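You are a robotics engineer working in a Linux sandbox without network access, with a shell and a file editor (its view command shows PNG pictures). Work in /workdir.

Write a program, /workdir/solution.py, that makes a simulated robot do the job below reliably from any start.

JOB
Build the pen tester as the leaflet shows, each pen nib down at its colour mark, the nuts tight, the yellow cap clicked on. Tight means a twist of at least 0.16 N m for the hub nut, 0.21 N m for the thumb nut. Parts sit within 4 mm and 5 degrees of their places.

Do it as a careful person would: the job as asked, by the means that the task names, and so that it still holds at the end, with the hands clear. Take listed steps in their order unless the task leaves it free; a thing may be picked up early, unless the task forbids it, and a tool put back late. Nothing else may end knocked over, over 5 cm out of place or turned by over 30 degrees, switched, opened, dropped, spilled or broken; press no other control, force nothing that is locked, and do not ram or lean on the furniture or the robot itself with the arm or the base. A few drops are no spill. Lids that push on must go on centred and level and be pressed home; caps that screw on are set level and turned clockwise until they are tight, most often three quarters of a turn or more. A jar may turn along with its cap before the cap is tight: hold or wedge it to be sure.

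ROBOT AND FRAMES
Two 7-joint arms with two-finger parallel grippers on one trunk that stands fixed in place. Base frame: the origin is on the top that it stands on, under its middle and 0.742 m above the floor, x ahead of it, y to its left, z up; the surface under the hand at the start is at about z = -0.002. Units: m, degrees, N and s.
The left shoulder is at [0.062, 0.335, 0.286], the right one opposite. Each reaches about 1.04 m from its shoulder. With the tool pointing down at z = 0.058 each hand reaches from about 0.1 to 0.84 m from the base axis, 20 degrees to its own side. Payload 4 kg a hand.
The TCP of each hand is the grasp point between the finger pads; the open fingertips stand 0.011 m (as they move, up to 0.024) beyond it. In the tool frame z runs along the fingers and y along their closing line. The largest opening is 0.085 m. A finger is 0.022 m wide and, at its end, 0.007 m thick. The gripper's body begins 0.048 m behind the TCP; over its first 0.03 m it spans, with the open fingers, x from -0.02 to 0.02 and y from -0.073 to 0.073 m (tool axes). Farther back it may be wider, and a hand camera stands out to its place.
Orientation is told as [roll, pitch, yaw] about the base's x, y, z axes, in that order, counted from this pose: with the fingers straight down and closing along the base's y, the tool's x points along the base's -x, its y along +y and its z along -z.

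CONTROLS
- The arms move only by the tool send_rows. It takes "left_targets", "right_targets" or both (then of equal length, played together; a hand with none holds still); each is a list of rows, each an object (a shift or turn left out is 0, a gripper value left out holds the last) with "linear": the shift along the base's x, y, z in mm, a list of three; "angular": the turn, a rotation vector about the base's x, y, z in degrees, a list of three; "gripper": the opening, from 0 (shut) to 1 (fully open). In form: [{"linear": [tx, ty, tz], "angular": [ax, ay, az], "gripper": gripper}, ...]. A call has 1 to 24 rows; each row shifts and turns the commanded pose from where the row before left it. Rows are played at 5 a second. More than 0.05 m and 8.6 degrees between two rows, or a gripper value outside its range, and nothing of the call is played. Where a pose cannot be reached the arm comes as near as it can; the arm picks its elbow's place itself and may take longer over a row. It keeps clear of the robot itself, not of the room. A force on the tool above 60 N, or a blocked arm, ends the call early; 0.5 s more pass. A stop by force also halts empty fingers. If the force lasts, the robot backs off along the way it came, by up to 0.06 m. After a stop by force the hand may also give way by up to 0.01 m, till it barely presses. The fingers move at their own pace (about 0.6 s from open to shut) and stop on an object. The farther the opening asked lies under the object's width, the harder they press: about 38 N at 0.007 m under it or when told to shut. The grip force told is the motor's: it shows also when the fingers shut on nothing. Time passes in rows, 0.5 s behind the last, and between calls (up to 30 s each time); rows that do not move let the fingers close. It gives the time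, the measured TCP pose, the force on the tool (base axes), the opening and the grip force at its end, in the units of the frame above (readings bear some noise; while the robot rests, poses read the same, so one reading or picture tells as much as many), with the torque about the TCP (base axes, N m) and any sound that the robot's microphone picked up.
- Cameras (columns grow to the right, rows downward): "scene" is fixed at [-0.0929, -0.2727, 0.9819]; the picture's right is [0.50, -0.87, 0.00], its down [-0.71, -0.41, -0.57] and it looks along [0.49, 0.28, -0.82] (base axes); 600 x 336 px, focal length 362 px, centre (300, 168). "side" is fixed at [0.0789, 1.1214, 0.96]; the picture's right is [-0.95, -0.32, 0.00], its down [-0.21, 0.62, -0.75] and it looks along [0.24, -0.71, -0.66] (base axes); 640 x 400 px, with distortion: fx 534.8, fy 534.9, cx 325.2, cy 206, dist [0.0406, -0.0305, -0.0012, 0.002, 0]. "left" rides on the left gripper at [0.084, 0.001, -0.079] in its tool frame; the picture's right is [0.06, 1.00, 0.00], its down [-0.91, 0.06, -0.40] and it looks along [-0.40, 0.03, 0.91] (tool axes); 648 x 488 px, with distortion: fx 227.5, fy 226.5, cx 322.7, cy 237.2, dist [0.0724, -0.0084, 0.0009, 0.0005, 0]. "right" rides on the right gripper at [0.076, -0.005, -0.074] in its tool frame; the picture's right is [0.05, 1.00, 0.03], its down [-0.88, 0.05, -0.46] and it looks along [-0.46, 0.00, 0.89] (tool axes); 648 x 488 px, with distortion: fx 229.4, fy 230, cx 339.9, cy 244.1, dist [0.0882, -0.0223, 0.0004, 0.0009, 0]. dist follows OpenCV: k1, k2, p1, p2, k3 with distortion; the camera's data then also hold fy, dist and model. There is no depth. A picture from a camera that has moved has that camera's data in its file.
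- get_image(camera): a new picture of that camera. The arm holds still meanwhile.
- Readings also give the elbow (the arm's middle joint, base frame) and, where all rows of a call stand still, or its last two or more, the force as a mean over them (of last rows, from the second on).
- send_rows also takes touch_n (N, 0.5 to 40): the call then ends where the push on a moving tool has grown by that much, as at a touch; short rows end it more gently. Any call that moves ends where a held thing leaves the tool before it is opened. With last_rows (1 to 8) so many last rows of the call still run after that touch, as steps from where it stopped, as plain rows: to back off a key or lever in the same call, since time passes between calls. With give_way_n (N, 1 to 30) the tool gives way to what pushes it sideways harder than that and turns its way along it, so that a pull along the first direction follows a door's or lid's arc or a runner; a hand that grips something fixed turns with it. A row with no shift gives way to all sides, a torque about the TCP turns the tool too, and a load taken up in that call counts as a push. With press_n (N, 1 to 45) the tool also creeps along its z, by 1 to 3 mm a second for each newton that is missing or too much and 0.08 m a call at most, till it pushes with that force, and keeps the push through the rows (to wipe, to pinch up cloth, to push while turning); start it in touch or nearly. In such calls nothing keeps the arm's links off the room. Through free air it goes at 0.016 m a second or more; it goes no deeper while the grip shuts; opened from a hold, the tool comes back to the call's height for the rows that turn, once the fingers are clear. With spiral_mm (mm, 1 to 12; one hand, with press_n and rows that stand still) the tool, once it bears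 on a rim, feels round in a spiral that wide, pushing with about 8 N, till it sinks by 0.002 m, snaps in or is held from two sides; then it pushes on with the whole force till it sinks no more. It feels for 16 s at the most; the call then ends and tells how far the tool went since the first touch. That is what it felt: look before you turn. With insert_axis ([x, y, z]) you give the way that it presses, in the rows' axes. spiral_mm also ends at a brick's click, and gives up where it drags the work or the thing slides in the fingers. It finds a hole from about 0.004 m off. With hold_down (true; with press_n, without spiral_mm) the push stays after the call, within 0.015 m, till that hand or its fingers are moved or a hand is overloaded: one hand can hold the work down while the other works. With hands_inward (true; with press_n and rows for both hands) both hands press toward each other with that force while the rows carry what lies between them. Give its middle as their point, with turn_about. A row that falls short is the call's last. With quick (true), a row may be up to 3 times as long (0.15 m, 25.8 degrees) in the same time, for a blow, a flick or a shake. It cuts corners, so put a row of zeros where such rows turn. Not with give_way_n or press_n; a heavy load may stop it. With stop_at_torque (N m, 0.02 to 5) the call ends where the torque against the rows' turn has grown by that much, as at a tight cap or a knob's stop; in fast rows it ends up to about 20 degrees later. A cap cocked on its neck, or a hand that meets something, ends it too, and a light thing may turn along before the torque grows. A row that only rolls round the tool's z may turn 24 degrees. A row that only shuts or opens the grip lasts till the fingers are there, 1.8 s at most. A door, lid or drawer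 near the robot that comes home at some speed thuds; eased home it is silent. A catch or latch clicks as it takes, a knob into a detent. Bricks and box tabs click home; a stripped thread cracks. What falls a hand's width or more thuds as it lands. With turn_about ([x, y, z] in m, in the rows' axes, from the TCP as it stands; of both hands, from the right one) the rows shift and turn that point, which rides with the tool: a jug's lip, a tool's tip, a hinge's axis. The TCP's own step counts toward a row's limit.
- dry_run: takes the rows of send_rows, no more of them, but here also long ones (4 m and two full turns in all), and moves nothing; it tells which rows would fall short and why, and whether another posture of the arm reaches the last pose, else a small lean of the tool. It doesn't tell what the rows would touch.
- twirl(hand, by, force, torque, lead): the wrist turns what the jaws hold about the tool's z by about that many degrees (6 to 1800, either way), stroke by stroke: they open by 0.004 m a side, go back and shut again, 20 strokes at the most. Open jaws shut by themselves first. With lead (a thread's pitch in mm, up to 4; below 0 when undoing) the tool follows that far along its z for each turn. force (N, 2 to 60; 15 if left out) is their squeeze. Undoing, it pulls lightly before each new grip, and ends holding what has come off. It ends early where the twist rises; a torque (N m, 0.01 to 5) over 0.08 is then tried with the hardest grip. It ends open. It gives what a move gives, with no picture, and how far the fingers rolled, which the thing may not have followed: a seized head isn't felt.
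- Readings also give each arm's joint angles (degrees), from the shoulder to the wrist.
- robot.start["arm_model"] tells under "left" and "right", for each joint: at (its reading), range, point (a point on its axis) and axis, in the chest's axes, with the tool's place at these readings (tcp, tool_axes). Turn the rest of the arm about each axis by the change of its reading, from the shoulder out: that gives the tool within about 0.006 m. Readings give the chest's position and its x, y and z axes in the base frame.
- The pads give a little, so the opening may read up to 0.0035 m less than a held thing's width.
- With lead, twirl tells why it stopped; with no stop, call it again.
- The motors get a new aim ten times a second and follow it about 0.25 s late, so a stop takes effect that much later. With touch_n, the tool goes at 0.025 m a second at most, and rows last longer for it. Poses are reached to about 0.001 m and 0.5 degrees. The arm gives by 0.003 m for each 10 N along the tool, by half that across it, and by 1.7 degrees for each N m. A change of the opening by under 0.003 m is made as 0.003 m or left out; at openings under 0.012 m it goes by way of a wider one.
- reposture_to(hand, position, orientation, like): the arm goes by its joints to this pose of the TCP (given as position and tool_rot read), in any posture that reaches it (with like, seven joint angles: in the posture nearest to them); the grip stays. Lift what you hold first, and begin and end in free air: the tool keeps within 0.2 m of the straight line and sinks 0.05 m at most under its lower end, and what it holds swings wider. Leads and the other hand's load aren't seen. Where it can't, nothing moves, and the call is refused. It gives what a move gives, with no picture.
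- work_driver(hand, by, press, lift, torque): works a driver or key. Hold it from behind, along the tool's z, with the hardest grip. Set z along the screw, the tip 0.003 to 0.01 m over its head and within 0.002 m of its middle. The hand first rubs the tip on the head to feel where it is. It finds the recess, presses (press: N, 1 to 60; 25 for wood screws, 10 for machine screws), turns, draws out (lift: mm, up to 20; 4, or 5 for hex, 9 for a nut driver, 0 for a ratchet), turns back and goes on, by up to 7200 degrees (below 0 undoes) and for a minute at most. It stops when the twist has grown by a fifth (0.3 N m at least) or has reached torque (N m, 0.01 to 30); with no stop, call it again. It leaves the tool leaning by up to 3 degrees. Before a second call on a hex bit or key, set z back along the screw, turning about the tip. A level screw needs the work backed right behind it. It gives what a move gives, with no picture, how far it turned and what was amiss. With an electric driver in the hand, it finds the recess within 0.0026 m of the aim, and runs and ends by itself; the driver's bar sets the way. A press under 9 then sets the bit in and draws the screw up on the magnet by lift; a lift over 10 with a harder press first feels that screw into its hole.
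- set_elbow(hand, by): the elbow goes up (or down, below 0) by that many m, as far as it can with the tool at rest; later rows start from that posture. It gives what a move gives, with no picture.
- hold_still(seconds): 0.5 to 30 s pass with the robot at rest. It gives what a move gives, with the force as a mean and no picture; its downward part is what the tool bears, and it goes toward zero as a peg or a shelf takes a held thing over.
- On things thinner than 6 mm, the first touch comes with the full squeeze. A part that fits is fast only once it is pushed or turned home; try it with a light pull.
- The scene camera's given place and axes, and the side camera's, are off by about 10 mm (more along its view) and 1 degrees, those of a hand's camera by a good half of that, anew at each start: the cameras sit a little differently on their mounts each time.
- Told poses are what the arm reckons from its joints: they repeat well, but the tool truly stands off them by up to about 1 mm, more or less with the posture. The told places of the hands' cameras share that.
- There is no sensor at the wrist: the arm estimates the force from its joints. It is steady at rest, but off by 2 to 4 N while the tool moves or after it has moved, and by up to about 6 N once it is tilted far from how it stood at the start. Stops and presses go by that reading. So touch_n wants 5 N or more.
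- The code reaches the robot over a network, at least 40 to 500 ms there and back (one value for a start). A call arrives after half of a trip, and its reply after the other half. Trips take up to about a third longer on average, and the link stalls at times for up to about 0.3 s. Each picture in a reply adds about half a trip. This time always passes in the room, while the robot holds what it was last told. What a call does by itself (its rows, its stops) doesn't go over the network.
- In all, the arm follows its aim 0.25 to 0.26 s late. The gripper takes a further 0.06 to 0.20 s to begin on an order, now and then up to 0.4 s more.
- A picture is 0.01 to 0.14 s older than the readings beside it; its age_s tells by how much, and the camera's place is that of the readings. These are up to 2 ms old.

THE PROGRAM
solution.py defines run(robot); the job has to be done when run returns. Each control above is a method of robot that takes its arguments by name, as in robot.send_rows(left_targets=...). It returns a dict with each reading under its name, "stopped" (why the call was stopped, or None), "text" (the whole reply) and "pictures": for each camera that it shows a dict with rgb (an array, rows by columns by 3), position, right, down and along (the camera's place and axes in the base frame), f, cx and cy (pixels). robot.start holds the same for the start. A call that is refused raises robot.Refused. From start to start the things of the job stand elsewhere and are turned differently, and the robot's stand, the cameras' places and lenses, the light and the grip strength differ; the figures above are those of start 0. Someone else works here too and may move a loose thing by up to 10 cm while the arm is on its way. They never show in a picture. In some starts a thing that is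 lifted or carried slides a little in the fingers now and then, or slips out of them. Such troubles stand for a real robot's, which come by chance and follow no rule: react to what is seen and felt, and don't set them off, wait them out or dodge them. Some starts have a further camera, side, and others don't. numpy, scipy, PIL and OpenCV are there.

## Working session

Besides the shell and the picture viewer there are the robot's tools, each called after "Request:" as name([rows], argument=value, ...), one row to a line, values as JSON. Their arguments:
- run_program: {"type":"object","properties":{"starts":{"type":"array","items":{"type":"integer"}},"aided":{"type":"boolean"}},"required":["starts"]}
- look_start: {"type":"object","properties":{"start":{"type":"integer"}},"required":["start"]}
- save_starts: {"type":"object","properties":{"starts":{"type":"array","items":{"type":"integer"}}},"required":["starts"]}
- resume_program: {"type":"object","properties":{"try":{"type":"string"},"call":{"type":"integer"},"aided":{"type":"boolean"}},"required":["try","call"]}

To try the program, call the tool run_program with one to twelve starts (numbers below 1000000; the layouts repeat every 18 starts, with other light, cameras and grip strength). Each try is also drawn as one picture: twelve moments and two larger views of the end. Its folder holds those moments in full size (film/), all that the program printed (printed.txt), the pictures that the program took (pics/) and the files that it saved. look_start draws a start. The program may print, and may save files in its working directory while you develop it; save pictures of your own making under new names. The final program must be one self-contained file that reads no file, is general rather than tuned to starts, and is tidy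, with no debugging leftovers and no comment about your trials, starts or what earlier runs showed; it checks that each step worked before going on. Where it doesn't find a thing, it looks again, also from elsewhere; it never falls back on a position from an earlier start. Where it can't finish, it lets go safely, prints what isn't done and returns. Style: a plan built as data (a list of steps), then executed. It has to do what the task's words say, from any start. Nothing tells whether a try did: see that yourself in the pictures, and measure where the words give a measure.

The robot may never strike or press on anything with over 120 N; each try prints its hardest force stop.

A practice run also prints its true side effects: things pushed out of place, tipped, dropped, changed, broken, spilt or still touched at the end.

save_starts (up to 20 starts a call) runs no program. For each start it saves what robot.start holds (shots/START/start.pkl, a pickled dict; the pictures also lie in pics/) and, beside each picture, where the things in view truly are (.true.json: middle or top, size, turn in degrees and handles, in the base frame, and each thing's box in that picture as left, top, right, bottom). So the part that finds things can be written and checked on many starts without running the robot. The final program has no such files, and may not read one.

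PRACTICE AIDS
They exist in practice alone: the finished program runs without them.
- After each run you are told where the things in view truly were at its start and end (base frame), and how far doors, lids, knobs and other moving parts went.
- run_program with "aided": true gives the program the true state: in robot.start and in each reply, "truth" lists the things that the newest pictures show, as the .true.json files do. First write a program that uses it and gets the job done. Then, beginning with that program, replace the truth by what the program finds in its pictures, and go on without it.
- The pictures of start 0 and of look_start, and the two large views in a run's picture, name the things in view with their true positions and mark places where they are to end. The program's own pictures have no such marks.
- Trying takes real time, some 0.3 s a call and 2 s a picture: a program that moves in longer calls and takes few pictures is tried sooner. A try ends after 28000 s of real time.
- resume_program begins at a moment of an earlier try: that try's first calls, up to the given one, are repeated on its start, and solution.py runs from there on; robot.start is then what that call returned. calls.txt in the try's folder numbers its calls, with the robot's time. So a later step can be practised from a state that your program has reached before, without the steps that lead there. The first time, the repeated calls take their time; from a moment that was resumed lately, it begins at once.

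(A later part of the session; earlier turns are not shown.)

```bash
cd /workdir && wc -l src/*.py && cat mk.sh && cat src/dev.py && cat exp/drop.py && cat ep.py cl.sh show.py ed.py
```

```text
    84 src/00_head.py
   176 src/10_geometry.py
   280 src/20_vision.py
   245 src/30_arm.py
   279 src/35_part.py
   184 src/40_bench.py
   150 src/45_search.py
   147 src/50_crew.py
   209 src/55_handling.py
   249 src/60_builder.py
    41 src/70_plan.py
    97 src/dev.py
  2141 total
#!/bin/bash
cd /workdir; cat src/[0-9]*.py "$@" src/dev.py > solution.py; python3 -m py_compile solution.py; rm -rf __pycache__


# ----- development harness (not part of the final program) -----
import pickle, time, traceback, zlib, base64, builtins, os, io, sys
np.set_printoptions(suppress=True, precision=4, linewidth=220)
_LOG=[]; NOTES=[]; CKPT={}
def print(*a,**k):
    if not _LOG: _LOG.append(open('log.txt','w'))
    builtins.print(*a,file=_LOG[0],flush=True)
LAST=[""]
class GaveUp(BaseException): pass
def tell(s,e=None):
    LAST.append(s)
    if not (DROP and 'slipped' in s): builtins.print(s[:110])
    if e and not isinstance(e,Setback): print(traceback.format_exc())
    if isinstance(e,Impasse): raise GaveUp()
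DROP=globals().get('DROP'); SKIP=set()
if DROP:
    _carry=Builder.carry_out; _pick=Builder.pick
    def carry(b,step):
        try: return _carry(b,step)
        except GaveUp:
            print('   TRUTH',[(t['name'],t['centre'],t['tilt']) for t in REC.things.values()])
            if step.part in('bearing','plate','pillar','bridge',None): raise
            SKIP.add(step.part if step.part=='hub nut' else step.place); b.bench.missing=[]; b.headroom=0; return True
    def pick(b,move):
        REC.drop=RNG[0].uniform(0,1.1)*np.linalg.norm(move.goal.top-move.start.top) if RNG[0].random()<DROP.get(move.start.kind,0)*(b.tries<3) else None
        REC.b=b; _pick(b,move)
    Builder.carry_out=carry; Builder.pick=pick; RNG=[]
class _P(pickle.Pickler):
    def persistent_id(s,o):
        if isinstance(o,Recorder): return 'robot'
        if isinstance(o,type) and globals().get(o.__name__) is o and o.__name__!='Rotation': return o.__name__
class _U(pickle.Unpickler):
    def persistent_load(s,n): return REC if n=='robot' else globals()[n]
def dumps(o):
    f=io.BytesIO(); _P(f,4).dump(o); return f.getvalue()
def checkpoint(b,step):
    if b.bench: CKPT[REC.n]=dumps((b,PLAN.index(step)))
    if globals().get('STOP_AT')==PLAN.index(step): raise GaveUp()
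    if b.tries>=7: raise GaveUp()
    REC.things={}
    return DROP and (step.action in('tighten','click') or step.part in SKIP or step.place in SKIP)
def restore(b):
    if 'STATE' not in globals(): return b,0
    b,k=_U(io.BytesIO(zlib.decompress(base64.b64decode(STATE)))).load()
    for a in b.arms: a.reply=REC.start
    if b.tries: b.recover()
    return b,k
_NAME={'drive wheel':'wheel','thrust bearing':'bearing','test plate':'plate','pillar':'pillar','pen bridge':'bridge','guide bush':'bush','test pen':'pen','pen weight':'weight','shaft cap':'cap'}
def true_slide(arm):
    p=arm.to_room(arm.held); T=[t for t in REC.truth or [] if _NAME.get(t['name'])==p.kind and np.linalg.norm(t['centre']-p.middle)<0.03]
    return ('TRUE',((T[0]['centre']-p.middle)@arm.axes*1000).round(1).tolist(),T[0]['tilt']) if T else ''
class Recorder:
    def __init__(s, robot):
        s.robot=robot; s.start=robot.start; s.Refused=robot.Refused; s.log=[('start',{},robot.start)]; s.truth=robot.start.get('truth'); s.n=0; s.t=0; s.drop=None; s.things={}
    def __getattr__(s,name):
        if name.startswith('__'): raise AttributeError(name)
        def f(**k):
            s.n+=1
            if s.drop is not None and name=='send_rows' and len(k)==1 and s.b.move.arm.held and s.b.move.arm.hand+'_targets' in k:
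                rows=[*k.values()][0]
                for i,row in enumerate(rows[:18]):
                    s.drop-=np.linalg.norm(row.get('linear',[0]))/1000
                    if s.drop<0:
                        rows[:]=(rows+[{},{},{},{},{}])[:i+6]; row['gripper']=(s.b.move.arm.held.width+0.014)/0.085; rows[i+3]['gripper']=0.0
                        s.robot.send_rows(**k); rows[:]=[{'gripper':0.0}]; s.drop=None; print('   FORCED'); break
            try: r=getattr(s.robot,name)(**k)
            except s.Refused as e:
                s.log.append((name,k,str(e))); print(f'  #{s.n} {name} REFUSED {e}'); raise
            s.log.append((name,k,r))
            if name=='get_image':
                s.truth=r.get('truth'); s.things.update({(t['name'],*np.round(t['centre'],2)):t for t in s.truth or [] if t['tilt']>5}); print(f'  #{s.n} pic {k["camera"]}')
                s.log[-1]=(name,k,{**r,'pictures':{c:{**p,'rgb':None} for c,p in r['pictures'].items()}})
            elif name=='dry_run': print(f'  #{s.n} dry {r["text"][:200]}')
            else:
                h=k.get('hand') or ('left' if 'left_targets' in k else 'right'); s.t=r['t']
                rows=k.get(h+'_targets',[])
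                d=np.sum([x.get('linear',[0,0,0]) for x in rows],0) if rows else ''
                o={a:b for a,b in k.items() if not a.endswith('targets') and a not in('hand','like','position','orientation','insert_axis')}
                g=[round(float(x['gripper'])*85,1) for x in rows if 'gripper' in x][:1]
                extra=[l.replace('; the commanded pose is now the measured one','') for l in r['text'].split('\n') if not l.startswith(('t:','left_','right_','left joints','right joints','chest','stops so'))]
                extra=[l for l in extra if not l.startswith('hardest') or l not in LAST and not LAST.insert(0,l)]
                print(f"  #{s.n} t{r['t']} {h[0]} {name if name!='send_rows' else len(rows)} {np.round(d,1) if rows else ''} {g or ''} {o or ''} -> {r[h+'_position']} {r[h+'_tool_rot']} F{r[h+'_wrist_force']} M{r[h+'_moment'][2]} w{r[h+'_grip_width']} g{r[h+'_finger_force']} q{np.round(r[h+'_joint angles']).astype(int).tolist()} {extra or ''}")
            return r
        return f
_run=run
def run(robot):
    global REC
    REC=Recorder(robot); t=time.time(); c=time.process_time()
    if DROP: RNG.append(np.random.default_rng(int(abs(sum(robot.start['left_position'])+sum(robot.start['pictures']['left']['position']))*1e6)))
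    try: _run(REC)
    except GaveUp: builtins.print('gave up')
    except Exception: print(traceback.format_exc()); builtins.print(traceback.format_exc()[-300:])
    finally:
        pickle.dump(REC.log,open('log.pkl','wb')); pickle.dump(CKPT,open('ckpt.pkl','wb')); open('notes.pkl','wb').write(dumps(NOTES))
        builtins.print('real',round(time.time()-t),'cpu',round(time.process_time()-c))
DROP={"bearing":.3,"wheel":.4,"plate":.45,"cap":.4,"hub nut":.4,"pillar":.25,"bridge":.55,"thumb nut":.3,"bush":.35,"pen":.55,"weight":.4}
"""belief vs truth at each pick of a dropped part"""
from lib import *
import re
for d in sys.argv[1:]:
    R=Run(d); print('##',d); last=None
    L=open(R.d+'/log.txt').read().split('\n'); n=0; line=''; show=False
    def truth(kind,n,p):
        T=[t for i in R.ns if n-45<i<=n+4 for t in R.log[i][2].get('truth') or [] if NAME.get(t['name'],t['name'])==kind]
        if not T: return '?'
        t=min(T[::-1][:12],key=lambda t:np.linalg.norm(np.array(t['centre'][:2])-p[:2])); return f"{t['tilt']}"
    for l in L:
        if l.startswith('  #'): n=int(l.split()[0][1:])
        elif l.startswith('====='):
            if ' try 0' in l:
                if show: print(line)
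                name=(re.findall(r"'([^']*)'",l)+[''])[1]; kind='pen' if 'pen' in name else name; line=name+':'; show=False
        elif 'FORCED' in l: line+=f' DROP@{n}'; show=True
        elif l.startswith('   cand') and l.endswith('True True'):
            m=re.search(r'(0\.\d+) \[(.*)\] (\d+)',l); s=f" see{m[3]}({m[1][1:]})"
            if not line.endswith(s) and line.count('see')<9: line+=s
        elif l.startswith('   MOVE'):
            m=re.findall(r'\[([^\]]*)\] (\d+)',l); p=np.array(m[0][0].split(),float); line+=f' @{n} {m[0][1]}[T{truth(kind,n,p)}]>{m[1][1]}'
        elif ': the' in l or ': no' in l:
            if 'slipped' not in l and not line.endswith(l[-14:]): line+=' !'+l[-14:]
    if show: print(line)
#!/bin/bash
# cl.sh run from to : compact calls
awk -v a=$2 -v b=$3 '/^  #/{n=substr($1,2)+0} n>=a&&n<=b' runs/$1/log.txt | grep -v " pic " | sed -E "s/ +/ /g; s/, / /g; s/stopped in row/STOP/; s/\((left|right) hand\): //; s/ t[0-9.]+ / /; s/\[0\.? 0\.? 0\.?\] //" | cut -c1-${4:-230}
"""show.py RUN:kind:from:to[:half] ... nearest views of the odd part"""
from lib import *
rows=[]
for a in sys.argv[1:]:
    d,kind,n0,n1,*h=a.split(':'); R=Run(d); V=R.views(int(n0),int(n1)); h=int(h[0]) if h else 32
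    t=max([t for v in V for t in v.truth or [] if NAME.get(t['name'])==kind],key=lambda t:min(t['tilt'],30)); P=np.array(t['centre']); print(a,t['centre'],t['tilt'])
    V=sorted((v for v in V if v.shows(P)),key=lambda v:np.linalg.norm(v.eye-P))
    ims=[label(crop(v,P,h,96/h),v.n) for v in V[:6]]; rows.append(np.hstack((ims+[ims[0]*0]*6)[:6]))
cv2.imwrite('view/a.png',np.vstack(rows))
def sub(f,a,b):
    import glob
    f=glob.glob(f'/workdir/src/{f}*')[0] if '/' not in f else f
    s=open(f).read(); assert s.count(a)==1,(f,a,s.count(a)); open(f,'w').write(s.replace(a,b))
def redef(f,name,new):
    """replace a whole def (function or method) by name"""
    import glob,re
    f=glob.glob(f'/workdir/src/{f}*')[0]; L=open(f).read().split('\n')
    i=[k for k,l in enumerate(L) if re.match(rf'\s*def {name}\(',l)]; assert len(i)==1,(name,i); i=i[0]
    ind=len(L[i])-len(L[i].lstrip()); j=i+1
    while j<len(L) and (not L[j].strip() or len(L[j])-len(L[j].lstrip())>ind): j+=1
    while not L[j-1].strip(): j-=1
    if not new: j+=1+(ind==0)
    open(f,'w').write('\n'.join(L[:i]+(new.strip('\n').split('\n') if new else [])+L[j:]))
```

```bash
cd /workdir && cat src/00_head.py src/10_geometry.py src/35_part.py
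```

```text
"""Build the write-out pen tester with a two-armed robot."""
import contextlib
import functools
import itertools
import math
from collections import namedtuple

import cv2
import numpy as np
from scipy import fft
from scipy.optimize import least_squares
from scipy.spatial.transform import Rotation

UP = np.array([0.0, 0.0, 1.0])

# ---------------------------------------------------------------------------
# The kit, in metres at its nominal size; the true size is measured on the base.
# ---------------------------------------------------------------------------

# body: (radius, depth of its lower end) for each round section from the top down;
# top, bottom: radii of the circles seen on those faces; grip: how far down the fingers go;
# seat: the height of its top over the base once it is fitted; proud: how much higher it rests at first;
# sway: how far it may lean aside there.
Kind = namedtuple("Kind", "body top bottom colour grip seat proud sway", defaults=(0.0, 0.0, 0.0, 0.0))
KINDS = {
    "bearing": Kind(((0.018, 0.012),), (0.018, 0.0061), (0.018, 0.0061), "pale", 0.0095, 0.012),
    "wheel": Kind(((0.020, 0.026),), (0.0151, 0.0054), (0.0151, 0.0054), "black", 0.018, 0.026),
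    "plate": Kind(((0.016, 0.0185), (0.090, 0.024)), (0.0157, 0.0059), (0.090,), "pale", 0.015, 0.036),
    "cap": Kind(((0.009, 0.016),), (0.0078,), (0.009, 0.0045), "yellow", 0.011, 0.0432, 0.0018),
    "hub nut": Kind(((0.0158, 0.014),), (0.0157, 0.005), (0.0157, 0.005), "orange", 0.0105, 0.050, 0.0065),
    "pillar": Kind(((0.012, 0.075),), (0.0119, 0.0061), (0.0119, 0.0061), "pale", 0.026, 0.075),
    "bridge": Kind(((0.022, 0.012),), (), (), "pale", 0.0095, 0.087),
    "thumb nut": Kind(((0.0148, 0.014),), (0.0146, 0.005), (0.0146, 0.005), "black", 0.0105, 0.101, 0.0065),
    "bush": Kind(((0.015, 0.010), (0.011, 0.034)), (0.0146, 0.009), (0.0105, 0.0085), "pale", 0.008, 0.097),
    "pen": Kind(((0.0079, 0.1075), (0.006, 0.124), (0.003, 0.138)), (0.0072,), (), "pale", 0.026, 0.156, 0.0, 0.004),
    "weight": Kind(((0.014, 0.024),), (0.0131,), (0.014, 0.009), "yellow", 0.018, 0.1655, 0.0, 0.006),
    "shaft": Kind(((0.004, 0.008),), (0.0029,), (), "pale"),
    "stud": Kind(((0.004, 0.0155),), (0.0029,), (), "pale"),
    "hub": Kind(((0.016, 0.002),), (0.0157, 0.0059), (), "pale"),
    "hole": Kind(((0.0119, 0.002),), (0.0119,), (), "pale"),
}
# Further circles that show from above: (radius, depth).
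LEDGES = {"plate": ((0.090, 0.0185),), "pen": ((0.0079, 0.0053),), "shaft": ((0.004, 0.0012),),
          "stud": ((0.004, 0.0012), (0.005, 0.0155))}
# The depths of lines that run round a part's side.
BANDS = {"bearing": (0.0046, 0.0074)}
PEN_COLOURS = ("green", "blue", "red")
BARREL = (0.005, 0.104)  # the depths between which a pen shows its colour
BASE_SIZE = np.array([0.2987, 0.1987, 0.035])
# Pins on the base, whose y runs toward the leaflet: x, y and the tip's height over the base.
PINS = {"spindle": (0.0, 0.0, 0.0487), "shaft": (0.0862, -0.0698, 0.0359),
        "left stud": (-0.125, 0.0, 0.1003), "right stud": (0.125, 0.0, 0.1003)}
RACK_HALVES = ((0.088, 0.023, 0.052), (0.112, 0.012, 0.007))
RACK_FLOOR = 0.0045
THREAD_PITCH = 0.00125
TIGHT_TORQUE = {"hub nut": 0.16, "thumb nut": 0.21}
AMPLE_TORQUE = 0.42
BRIDGE_LENGTH = 0.286
BRIDGE_HOLES = ((-0.125, 0.0059), (-0.078, 0.0119), (-0.040, 0.0119), (0.059, 0.0119), (0.125, 0.0059))

# The robot (m, degrees).
SIDE = {"left": 1.0, "right": -1.0}
SHOULDER = {hand: np.array([0.06, 0.33 * side, 0.2856]) for hand, side in SIDE.items()}
UPPER_ARM, FOREARM, WRIST_TO_TCP, KNUCKLE = 0.4208, 0.3143, 0.3095, 0.0571
JOINT_LOW = np.array([-165, -120, -90, 22, -88, -112, -168])
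JOINT_HIGH = np.array([165, 120, 90, 143, 88, 114, 168])
ELBOW_STRAY = 0.00135  # how far the elbow swings out for each degree that the arm or the hand turns
FULL_OPENING = 0.085
TOOL_DOWN = np.diag([-1.0, 1.0, -1.0])
CAMERA = np.array([0.08, 0.0, -0.077])
PAD = 0.011
TRAVEL_GAP = 0.025
APPROACH = 0.04
HOVER = 0.012
PLAY = 0.014

TONES = np.array([[1 / 3, 1, 0.5], [1 / 3, -1, 0.5], [1 / 3, 0, -1]], np.float32)
# Brightness, redness and yellowness against the table.
COLOURS = {"pale": (-0.1, -0.04, -0.12), "black": (-1.0, -0.03, -0.12), "yellow": (-0.4, 0.12, 0.45),
           "orange": (-0.4, 0.55, 0.3), "red": (-0.5, 0.75, 0.2), "green": (-0.55, -0.5, 0.0),
           "blue": (-0.45, -0.17, -0.85), "teal": (-0.6, -0.3, -0.45)}
SURE = 0.33  # the likeness over which a part counts as found


# ---------------------------------------------------------------------------
# Geometry. A pose is [x, y, z, yaw, tilt]: the TCP's place, the hand's turn
# about the vertical and its lean about the closing line (camera up if > 0).
# ---------------------------------------------------------------------------

def unit(v):
    return v / np.maximum(np.linalg.norm(v, axis=-1, keepdims=True), 1e-12)


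def wrap(degrees):
    return (degrees + 180.0) % 360.0 - 180.0


def heading(degrees):
    a = np.radians(degrees)
    return np.stack([np.cos(a), np.sin(a), np.zeros_like(a)], -1)


def bearing(v):
    return np.degrees(np.arctan2(v[..., 1], v[..., 0]))


def turned(yaw, tilt=0.0):
    return Rotation.from_euler("ZY", [yaw, tilt], degrees=True).as_matrix()


def tool_axes(poses):
    ahead, tilt = heading(poses[..., 3]), np.radians(poses[..., 4:5])
    return np.stack([np.sin(tilt) * UP - np.cos(tilt) * ahead, heading(poses[..., 3] + 90),
                     -np.cos(tilt) * UP - np.sin(tilt) * ahead], -1)


def pose_for(point, in_tool, yaw, tilt=0.0):
    """The pose(s) that bring a point of the tool frame to a point of the room."""
    yaw, tilt = np.broadcast_arrays(np.asarray(yaw, float), np.asarray(tilt, float))
    poses = np.stack([0 * yaw, 0 * yaw, 0 * yaw, yaw, tilt], -1)
    poses[..., :3] = point - np.einsum("...ij,...j->...i", tool_axes(poses), in_tool)
    return poses


def shifted(poses, by):
    poses = np.array(poses, float)
    poses[..., :3] += by
    return poses


def backed(poses, by):
    """The pose(s) drawn back along the fingers."""
    return shifted(poses, -by * tool_axes(poses)[..., 2])


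def tip_depth(opening):
    """How far the fingertips stand beyond the TCP at this opening."""
    return 0.0245 - KNUCKLE + math.sqrt(KNUCKLE ** 2 - (opening / 2 - 0.0055) ** 2)


def posture(hand, poses):
    """Elbow-up joint angles, elbow and wrist places, and degrees left to the joints' ends."""
    axes = tool_axes(poses)
    wrist = poses[..., :3] - WRIST_TO_TCP * axes[..., 2]
    reach = wrist - SHOULDER[hand]
    cosine = ((reach ** 2).sum(-1) - UPPER_ARM ** 2 - FOREARM ** 2) / (2 * UPPER_ARM * FOREARM)
    q4 = np.arccos(np.clip(cosine, -1, 1))
    q2 = (np.arctan2(np.hypot(reach[..., 0], reach[..., 1]), reach[..., 2])
          - np.arctan2(FOREARM * np.sin(q4), UPPER_ARM + FOREARM * np.cos(q4)))
    out, across = heading(bearing(reach)), heading(bearing(reach) + 90)
    elbow = SHOULDER[hand] + UPPER_ARM * (np.sin(q2)[..., None] * out + np.cos(q2)[..., None] * UP)
    along = unit(wrist - elbow)
    m = np.stack([np.cross(across, along), across, along], -2) @ axes
    flip = np.where(m[..., 0, 2] < 0, -1.0, 1.0)
    q5 = SIDE[hand] * np.arctan2(flip * m[..., 1, 2], flip * m[..., 0, 2])
    q6 = flip * np.arccos(np.clip(m[..., 2, 2], -1, 1))
    q7 = SIDE[hand] * np.arctan2(-flip * m[..., 2, 1], flip * m[..., 2, 0])
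    q1 = -SIDE[hand] * np.radians(bearing(reach))
    q = np.degrees(np.stack([q1, q2, 0 * q2, q4, q5, q6, q7], -1))
    return q, elbow, wrist, np.minimum(q - JOINT_LOW, JOINT_HIGH - q).min(-1)


def hand_balls(opening):
    """Balls [x, y, z, radius] in the tool frame that fill the gripper, its camera and the wrist."""
    opening = min(opening, FULL_OPENING)
    inner, tip = opening / 2, tip_depth(opening)
    half = [(x, inner + 0.0035, tip - 0.0035, 0.0037) for x in (-0.008, -0.003, 0.003, 0.008)]
    half += [(x, inner + 0.0063, tip - back, 0.0066)
             for x in (-0.0055, 0.0055) for back in (0.011, 0.020, 0.029, 0.038)]
    for x in (-0.006, 0.006):
        half += [(x, inner + 0.021, tip - 0.050, 0.011), (1.7 * x, inner + 0.004, tip - 0.052, 0.010)]
    half += [(0, inner / 2 + 0.040, tip - 0.072, 0.015), (0, 0.056, tip - 0.093, 0.016),
             (0, 0.018, -0.069, 0.021), (-0.044, 0.008, -0.097, 0.017), (0.060, 0.028, -0.152, 0.023)]
    middle = [(0, 0, -back, 0.042) for back in (0.12, 0.16, 0.20, 0.25)]
    middle += [(0, 0, -0.305, 0.056), (0.081, 0, -0.099, 0.026), (0.055, 0, -0.116, 0.012)]
    return np.array(half + [(x, -y, z, r) for x, y, z, r in half] + middle)


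def arm_balls(hand, poses, balls):
    """Centres (pose, ball, 3) and radii of the tool's balls and of the arm's links."""
    poses = np.atleast_2d(poses)
    _, elbow, wrist, _ = posture(hand, poses)
    along = np.linspace(0, 0.24, 5)[:, None]
    centres = [poses[:, None, :3] + balls[:, :3] @ tool_axes(poses).transpose(0, 2, 1)]
    centres += [elbow[:, None] + along * unit(end - elbow)[:, None] for end in (wrist, SHOULDER[hand])]
    return np.concatenate(centres, 1), np.concatenate([balls[:, 3], np.tile(np.linspace(0.1, 0.058, 5), 2)])


def swayed_balls(hand, pose, joints, balls):
    """Centres and radii of the tool's balls while the joints go from these angles to the pose's elbow-up ones."""
    side = SIDE[hand]
    q = np.linspace(joints, posture(hand, pose)[0], 21) * [-side, 1, side, 1, side, 1, side]
    upper = Rotation.from_euler("ZY", q[:, :2], degrees=True)
    fore = upper * Rotation.from_euler("ZY", q[:, 2:4], degrees=True)
    tool = fore * Rotation.from_euler("ZYZ", q[:, 4:] + [0, 0, 180], degrees=True)
    path = upper.apply(UPPER_ARM * UP) + fore.apply(FOREARM * UP) + tool.apply(WRIST_TO_TCP * UP)
    path += pose[:3] - np.linspace(path[0], path[-1], len(path))
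    return path[:, None] + balls[:, :3] @ tool.inv().as_matrix(), balls[:, 3]


class Solid:
    """A box whose upright edges are rounded by `radius`; with no width it is a cylinder."""

    def __init__(self, centre, half, radius=0.0, axes=None):
        self.centre, self.half, self.radius = np.array(centre, float), np.array(half, float), radius
        self.axes = np.eye(3) if axes is None else axes

    @classmethod
    def rod(cls, a, b, radius):
        a, b = np.array(a, float), np.array(b, float)
        axes = turned(bearing(b - a), math.degrees(math.acos(np.clip(unit(b - a)[2], -1, 1))))
        return cls((a + b) / 2, (0, 0, np.linalg.norm(b - a) / 2), radius, axes)

    def distance(self, points):
        q = np.abs((points - self.centre) @ self.axes) - self.half
        side = (np.hypot(np.maximum(q[..., 0], 0), np.maximum(q[..., 1], 0))
                + np.minimum(np.maximum(q[..., 0], q[..., 1]), 0) - self.radius)
        return (np.hypot(np.maximum(side, 0), np.maximum(q[..., 2], 0))
                + np.minimum(np.maximum(side, q[..., 2]), 0))

    @property
    def ceiling(self):
        return self.centre[2] + np.abs(self.axes[2]) @ self.half + self.radius * np.hypot(*self.axes[2, :2])


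def clearance(centres, radii, solids, far=0.08):
    """The least gap between each row of balls and the solids, `far` at the most."""
    gap = np.full(centres.shape[:-2], far)
    flat = centres.reshape(-1, *centres.shape[-2:])
    middle = flat.mean(0)
    spread = np.linalg.norm(flat - middle, axis=-1).max(0) + radii
    for solid in solids:
        near = solid.distance(middle) - spread < far
        if near.any():
            gap = np.minimum(gap, (solid.distance(centres[..., near, :]) - radii[near]).min(-1))
    return gap


def elbow_room(hand, poses, solids):
    """How far the elbow may stray at any of these poses."""
    elbows = posture(hand, poses)[1]
    return np.clip(min([np.inf, *(solid.distance(elbows).min() for solid in solids)]) - 0.07, 0.04, 0.2)


def waiting_arm(hand):
    """About where the upper arm stands while its hand waits at the side."""
    return Solid.rod(SHOULDER[hand] + 0.04 * UP, SHOULDER[hand] + [0, -0.1 * SIDE[hand], 0.45], 0.06)


def stand_solids():
    """The robot's own fixed parts: the mast and the two arms' feet."""
    solids = [Solid.rod((0, 0, -0.01), (0, 0, 0.05), 0.054), Solid.rod((0, 0, 0.05), (0, 0, 0.09), 0.046),
              Solid((-0.02, 0, 0.103), (0.087, 0.025, 0.019), 0.006),
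              Solid.rod((0, 0, 0.1), (-0.15, 0, 0.73), 0.02), Solid.rod((-0.13, 0, 0.73), (-0.13, 0, 1.1), 0.09)]
    for x, y, z in SHOULDER.values():
        solids += [Solid.rod((x, y, 0), (x, y, z + 0.05), 0.052), Solid((x, y, 0), (0.053, 0.053, 0.004)),
                   Solid((x - 0.04, y, 0.06), (0.025, 0.03, 0.06))]
    return solids


# ---------------------------------------------------------------------------
# Parts
# ---------------------------------------------------------------------------

def colour_is(tones, colour):
    """Which tones are nearer to this colour than to any other, allowing for shade on pale and gloss on black."""
    tones = tones + [{"pale": 0.3, "black": -0.1}.get(colour, 0.0), 0.0, 0.0]
    gaps = np.linalg.norm((tones[..., None, :] - np.array(list(COLOURS.values()))) * [0.5, 1, 0.7], axis=-1)
    return gaps.argmin(-1) == list(COLOURS).index(colour)


class Part:
    """A part of the kit. `top` is the middle of its top face and its z axis points out of that face."""

    def __init__(self, name, scale, top, axes=np.eye(3)):
        colour, self.kind = name.split() if name.endswith(" pen") else (None, name)
        self.name, self.scale, self.shape = name, scale, KINDS[self.kind]
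        self.top, self.axes = np.array(top, float), np.array(axes, float)
        self.colour = colour or self.shape.colour
        radii, ends = scale * np.array(self.shape.body).T
        self.sections = list(zip(radii, [0.0, *ends], ends))
        self.radius, self.height = radii[0], ends[-1]
        self.reversible = self.shape.top == self.shape.bottom
        self.blind_bore = scale * np.array(self.shape.bottom[len(self.shape.top):])

    def put(self, top, axes):
        return Part(self.name, self.scale, top, axes)

    def along(self, top, axis):
        return self.put(top, Solid.rod(top, top + axis, 0).axes)

    def moved(self, shift, turn=(0.0, 0.0, 0.0)):
        return self.put(self.top + shift, cv2.Rodrigues(np.array(turn, float))[0] @ self.axes)

    def flipped(self):
        return self.put(self.below(self.height), self.axes * [1, -1, -1])

    def resting(self, place, yaw, lean):
        """The part resting on a level support, its middle over the place."""
        part = self.put(place, turned(yaw, lean))
        return part.moved(place - [*part.middle[:2], part.lowest])

    def below(self, depth):
        return self.top - depth * self.axes[:, 2]

    @property
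    def middle(self):
        return self.below(self.height / 2)

    @property
    def lean(self):
        return math.degrees(math.acos(np.clip(self.axes[2, 2], -1, 1)))

    @property
    def yaw(self):
        return bearing(self.axes[:, 1]) - 90

    @property
    def lowest(self):
        return min(self.below(depth)[2] - radius * math.sin(math.radians(self.lean))
                   for radius, *depths in self.sections for depth in depths)

    @property
    def lies(self):
        return 30 < self.lean < 150

    @property
    def fallen(self):
        return self.lean > 30

    @property
    def lying_lean(self):
        return 80.0 if self.kind == "bush" else 90.0

    def leans(self, fallen):
        """The leans at which it stands by itself, or lies as well."""
        standing = [] if self.kind == "pen" else [0.0] if self.reversible or self.kind == "plate" else [0.0, 180.0]
        return standing + [self.lying_lean] * (fallen and self.kind not in ("plate", "bridge"))

    def same(self, other):
        return self.kind == other.kind and np.linalg.norm(self.middle - other.middle) < 0.012

    def core(self):
        """Points along its length."""
        half = self.axes[:, 0] * BRIDGE_LENGTH * self.scale / 2 if self.kind == "bridge" else self.top - self.middle
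        return np.linspace(self.middle - half, self.middle + half, 60)

    @property
    def width(self):
        """For a part in the tool frame: how far apart it keeps the fingers."""
        return self.height if abs(self.axes[1, 2]) > 0.7 else 2 * self.radius

    def by_sides(self, slant):
        """The part in the tool frame, gripped so that it is upright when the hand is tilted by `slant`."""
        sine, cosine = math.sin(math.radians(slant)), math.cos(math.radians(slant))
        depth = (self.sections[0][2] / 2 if abs(cosine) < 0.3
                 else self.shape.grip * self.scale - PAD * abs(sine) if cosine > 0 else 0.0025 + PAD * abs(sine))
        past = (min(self.radius - 0.002, 0.013) - PAD * abs(cosine)) * (abs(sine) > 0.3)
        axes = TOOL_DOWN @ turned(0, -slant)
        return self.put(tip_depth(2 * self.radius) * UP + axes @ [past * np.sign(sine), 0, depth], axes)

    def by_ends(self, yaw):
        part = self.put(np.zeros(3), turned(yaw, 90))
        return part.moved((tip_depth(self.height) - 0.3 * self.sections[-1][0]) * UP - part.middle)

    def grips(self):
        """All the ways to hold it, each with how far it then is off the middle of the pads."""
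        grips = [self.by_sides(slant) for slant in range(-180, 180, 5)]
        if self.kind == "bridge":
            grips += [grip.put(grip.top, grip.axes * [-1, -1, 1]) for grip in grips]
        elif self.height < FULL_OPENING - 0.003:
            grips += [self.by_ends(yaw) for yaw in (-90, 90)]
        return [(grip.moved([off, 0, 0]), abs(off)) for grip in grips for off in (0, -0.004, 0.004, -0.007, 0.007)
                if not off or abs(grip.axes[0, 2]) < 0.2]

    def hand_poses(self, grip):
        """The poses at which a hand with that grip has the part just here."""
        x, y, z = grip.axes[:, 2]
        slant, pitch = np.degrees([math.atan2(x, -z), math.atan2(-self.axes[2, 0], self.axes[2, 2])])
        if abs(y) > 0.7:
            turns, tilts = -math.copysign(90, y), np.arange(-30, 31, 5) if self.lies else np.zeros(0)
        elif self.kind == "bridge":
            turns, tilts = np.array([180 * (grip.axes[1, 1] < 0)]), slant + pitch * np.sign(grip.axes[1, 1])
        elif 3 < self.lean < 177:
            turns, tilts = np.array([0, 180]), slant + np.array([pitch, -pitch])
        else:
            turns, tilts = np.arange(0, 360, 15), slant + self.lean
        return pose_for(self.middle, grip.middle, wrap(self.yaw + turns), wrap(tilts))

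    def has_room(self, solids):
        return all(solid.distance(self.middle) > 0.7 * min(self.radius, self.height / 2) for solid in solids)

    def solids(self, margin=0.0):
        if self.kind == "bridge":
            half = np.array([BRIDGE_LENGTH * self.scale / 2, self.radius, self.height / 2])
            return [Solid(self.middle, half + margin, 0, self.axes)]
        return [Solid(self.below((a + b) / 2), (0, 0, (b - a) / 2 + margin), radius + margin, self.axes)
                for radius, a, b in self.sections]

    def balls(self):
        """Balls [x, y, z, radius] that fill the part."""
        if self.kind == "bridge":
            points = rectangle(self.middle, self.axes, BRIDGE_LENGTH * self.scale, 2 * self.radius - 0.012)[0]
            return np.column_stack([points, np.full(len(points), self.height / 2)])[::3]
        rings = [circle(self.below(depth), ring, self.axes, 3 + int(ring / 0.003))[0]
                 for radius, a, b in self.sections for depth in np.arange(b - 0.003, a, -0.02)
                 for ring in np.linspace(radius - 0.003, 0, 2 + int(radius / 0.04))]
        return np.array([(*point, 0.003) for ring in rings for point in ring])

    def face(self, upper=True):
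        """The edges on its top or its bottom face."""
        centre = self.below(0.0 if upper else self.height)
        if self.kind == "bridge":
            holes = [circle(centre + x * self.scale * self.axes[:, 0], radius * self.scale, self.axes, 24)
                     for x, radius in BRIDGE_HOLES]
            return joined([rectangle(centre, self.axes, BRIDGE_LENGTH * self.scale, 2 * self.radius), *holes])
        return joined([circle(centre, radius * self.scale, self.axes, count) for radius, count
                       in zip(self.shape.top if upper else self.shape.bottom, (48, 32))] or [np.zeros((2, 0, 3))])

    def sides(self, eye):
        """The edges of its round body: each section's two flanks as seen from the eye, and its rims."""
        edges, axis = [], self.axes[:, 2]
        toward = eye - self.top - axis * ((eye - self.top) @ axis)
        for radius, a, b in self.sections:
            near = min(0.95, radius / max(np.linalg.norm(toward), 1e-6))
            for side in (-1, 1):
                out = radius * (near * unit(toward) + side * math.sqrt(1 - near ** 2) * np.cross(axis, unit(toward)))
                edges.append(segment(self.below(a) + out, self.below(b) + out, 2 + round((b - a) / self.scale / 0.002)))
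            if a == 0 and b < self.height:
                edges.append(circle(self.below(b), radius, self.axes, 32))
        return joined(edges)

    def outline(self, eye, whole):
        """Edges to look for: those of the whole part, or just the clear ones on its upper side."""
        edges = [circle(self.below(depth * self.scale), radius * self.scale, self.axes, 48 + int(500 * radius))
                 for radius, depth in LEDGES.get(self.kind, ())]
        if whole and self.kind not in ("bridge", "plate"):
            edges += [self.face(self.lean >= 90), self.sides(eye)]
            edges += [circle(self.below(depth * self.scale), self.radius, self.axes) for depth in BANDS.get(self.kind, ())]
        return joined([self.face(self.lean < 90), *edges])

    def skin(self):
        """Points of its surface that show its colour, and the surface's normals there."""
        radius, _, end = self.sections[0]
        axis, out = self.axes[:, 2], circle(0, 1, self.axes, 16)[0]
        if self.kind == "pen":
            return joined((self.below(share * end) + radius * out, out) for share in (0.08, 0.13, 0.18, 0.23))
        rings = [(self.top + 0.8 * radius * out, axis + 0 * out),
                 (self.below(self.height) + 0.8 * self.sections[-1][0] * out, -axis + 0 * out)]
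        return joined(rings * (self.kind != "wheel")
                      + [(self.below(share * end) + radius * out, out) for share in (0.35, 0.65)])

    def tones(self, views, solids=()):
        """The tones of the skin that faces the cameras."""
        points, normals = self.skin()
        return np.concatenate([view.tones(points)[((unit(view.eye - points) * normals).sum(1) > 0.25)
                                                  & view.shows(points) & ~hidden(view.eye, points, solids)]
                               for view in views])

    def in_sight(self, eye, whole, solids=()):
        points, tangents = self.outline(eye, whole)
        free = ~hidden(eye, points, [*solids, *self.solids(-0.0004)])
        return points[free], tangents[free]

    def spots(self):
        """A few points that have to be in sight for the part to be recognised."""
        return (self.middle + self.skin()[0][::4]) / 2 if self.lies else self.face(self.lean < 90)[0][::4]

    def best_views(self, views, solids=(), count=3):
        """The nearest views that have it in plain sight."""
        spots = self.spots()
        good = (view for view in sorted(views, key=lambda view: np.linalg.norm(view.eye - self.middle))
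                if unit(view.eye - self.middle)[2] > 0.4 and view.shows(spots).mean() > 0.6
                and (view.shows(spots) & ~hidden(view.eye, spots, solids)).mean() > 0.6)
        return list(itertools.islice(good, count))

    def nudged(self, views, reach, frame=np.eye(3), whole=None, solids=(), step=0.0007):
        """The part at the shift, within `reach` along each of the frame's axes, that suits the pictures best."""
        ticks = [step * np.arange(-round(far / step), round(far / step) + 1) for far in reach]
        shifts = np.array(list(itertools.product(*ticks))) @ frame.T
        score = -0.06 * np.linalg.norm(shifts, axis=1) / max(reach)
        for view in views:
            points, tangents = self.in_sight(view.eye, self.fallen if whole is None else whole, solids)
            if len(points) > 8:
                score += view.edge_score(points + shifts[:, None], tangents) / len(views)
        return self.moved(shifts[score.argmax()])

    def fitted(self, views, spread, frame=np.eye(3), whole=None, solids=(), reaches=(3, 2, 1.5, 1)):
        """The part laid onto the pictures' edges; `spread` limits its shifts and turns along the frame's axes."""
        whole = self.fallen if whole is None else whole
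        change, _ = fit_outline(
            views, lambda p, eye: self.moved(frame @ p[:3], frame @ p[3:]).outline(eye, whole),
            np.zeros(6), np.maximum(spread, 1e-7), reaches, [*solids, *self.solids(-0.0004)])
        return self.moved(frame @ change[:3], frame @ change[3:])

    def sunk(self, view):
        """For a part in the fingers: how far the hand's camera clearly shows it to have slid down."""
        points, tangents = self.in_sight(view.eye, True)
        rims, sinks = np.abs(tangents[:, 2]) < 0.9, np.arange(-0.002, 0.016, 0.0005)
        aside = 0.0005 * np.array(list(itertools.product(range(-2, 3), range(-1, 2), [0]))) @ view.tool.T
        scores = view.edge_score(points[rims] + (aside - sinks[:, None, None] * UP)[:, :, None], tangents[rims]).max(1)
        return sinks[scores.argmax()] * (scores.max() > 1.4 * max(0.05, scores[sinks < 0.002].max()) + 0.05)

    def swung(self, view):
        """For a pen in the fingers: the pen at the lean at which the picture shows its barrel's colour to end."""
        def colour(pen, depth):
            out = circle(0, 1, pen.axes)[0]
            points = pen.below(depth * self.scale) + self.radius * out[np.argsort(out @ (view.eye - pen.top))[-16:]]
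            return np.mean(view.tones(points) @ COLOURS[self.colour]) if view.shows(points).all() else np.nan

        pens = [self.moved(0, turn * view.tool[:, 1]) for turn in np.linspace(-0.05, 0.05, 51)]
        fades = np.nan_to_num([colour(pen, BARREL[1] - 0.002) - colour(pen, BARREL[1] + 0.002) for pen in pens])
        return pens[fades.argmax()] if fades.max() > 0.08 else self

    def edge_score(self, view, whole, solids=()):
        points, tangents = self.in_sight(view.eye, whole, solids)
        return view.edge_score(points, tangents) if len(points) > 8 else 0.0

    def reversed_in(self, views):
        """Whether the pictures show its blind bore at the other end."""
        shifts, votes = 0.0006 * np.array(list(itertools.product((-1, 0, 1), repeat=3))), 0.0
        for view, radius, side in itertools.product(views, self.blind_bore, (-1, 1)):
            end = self.middle + side * (self.top - self.middle)
            points, tangents = circle(end, radius, self.axes)
            facing = max(0.0, side * unit(view.eye - end) @ self.axes[:, 2] - 0.25) * view.shows(points).all()
            votes += side * facing * (view.edge_score(points + shifts[:, None], tangents).max() - 0.22)
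        return votes > 0.015

    def likeness(self, views, solids=()):
        """How surely the pictures show this part just here and this way up, from about 0 to 1."""
        if not views:
            return 0.0
        shape = np.mean([self.edge_score(view, self.fallen, solids) for view in views])
        for radius in self.blind_bore:
            bore = circle(self.top, radius, self.axes)
            shape -= 0.5 * max(0.0, np.mean([view.edge_score(*bore) * (unit(view.eye - self.top) @ self.axes[:, 2] > 0.3)
                                             for view in views]))
        fitting = colour_is(self.tones(views, solids), self.colour)
        return shape * min(1.0, (2 * fitting.sum() + 1) / (len(fitting) + 1))
```

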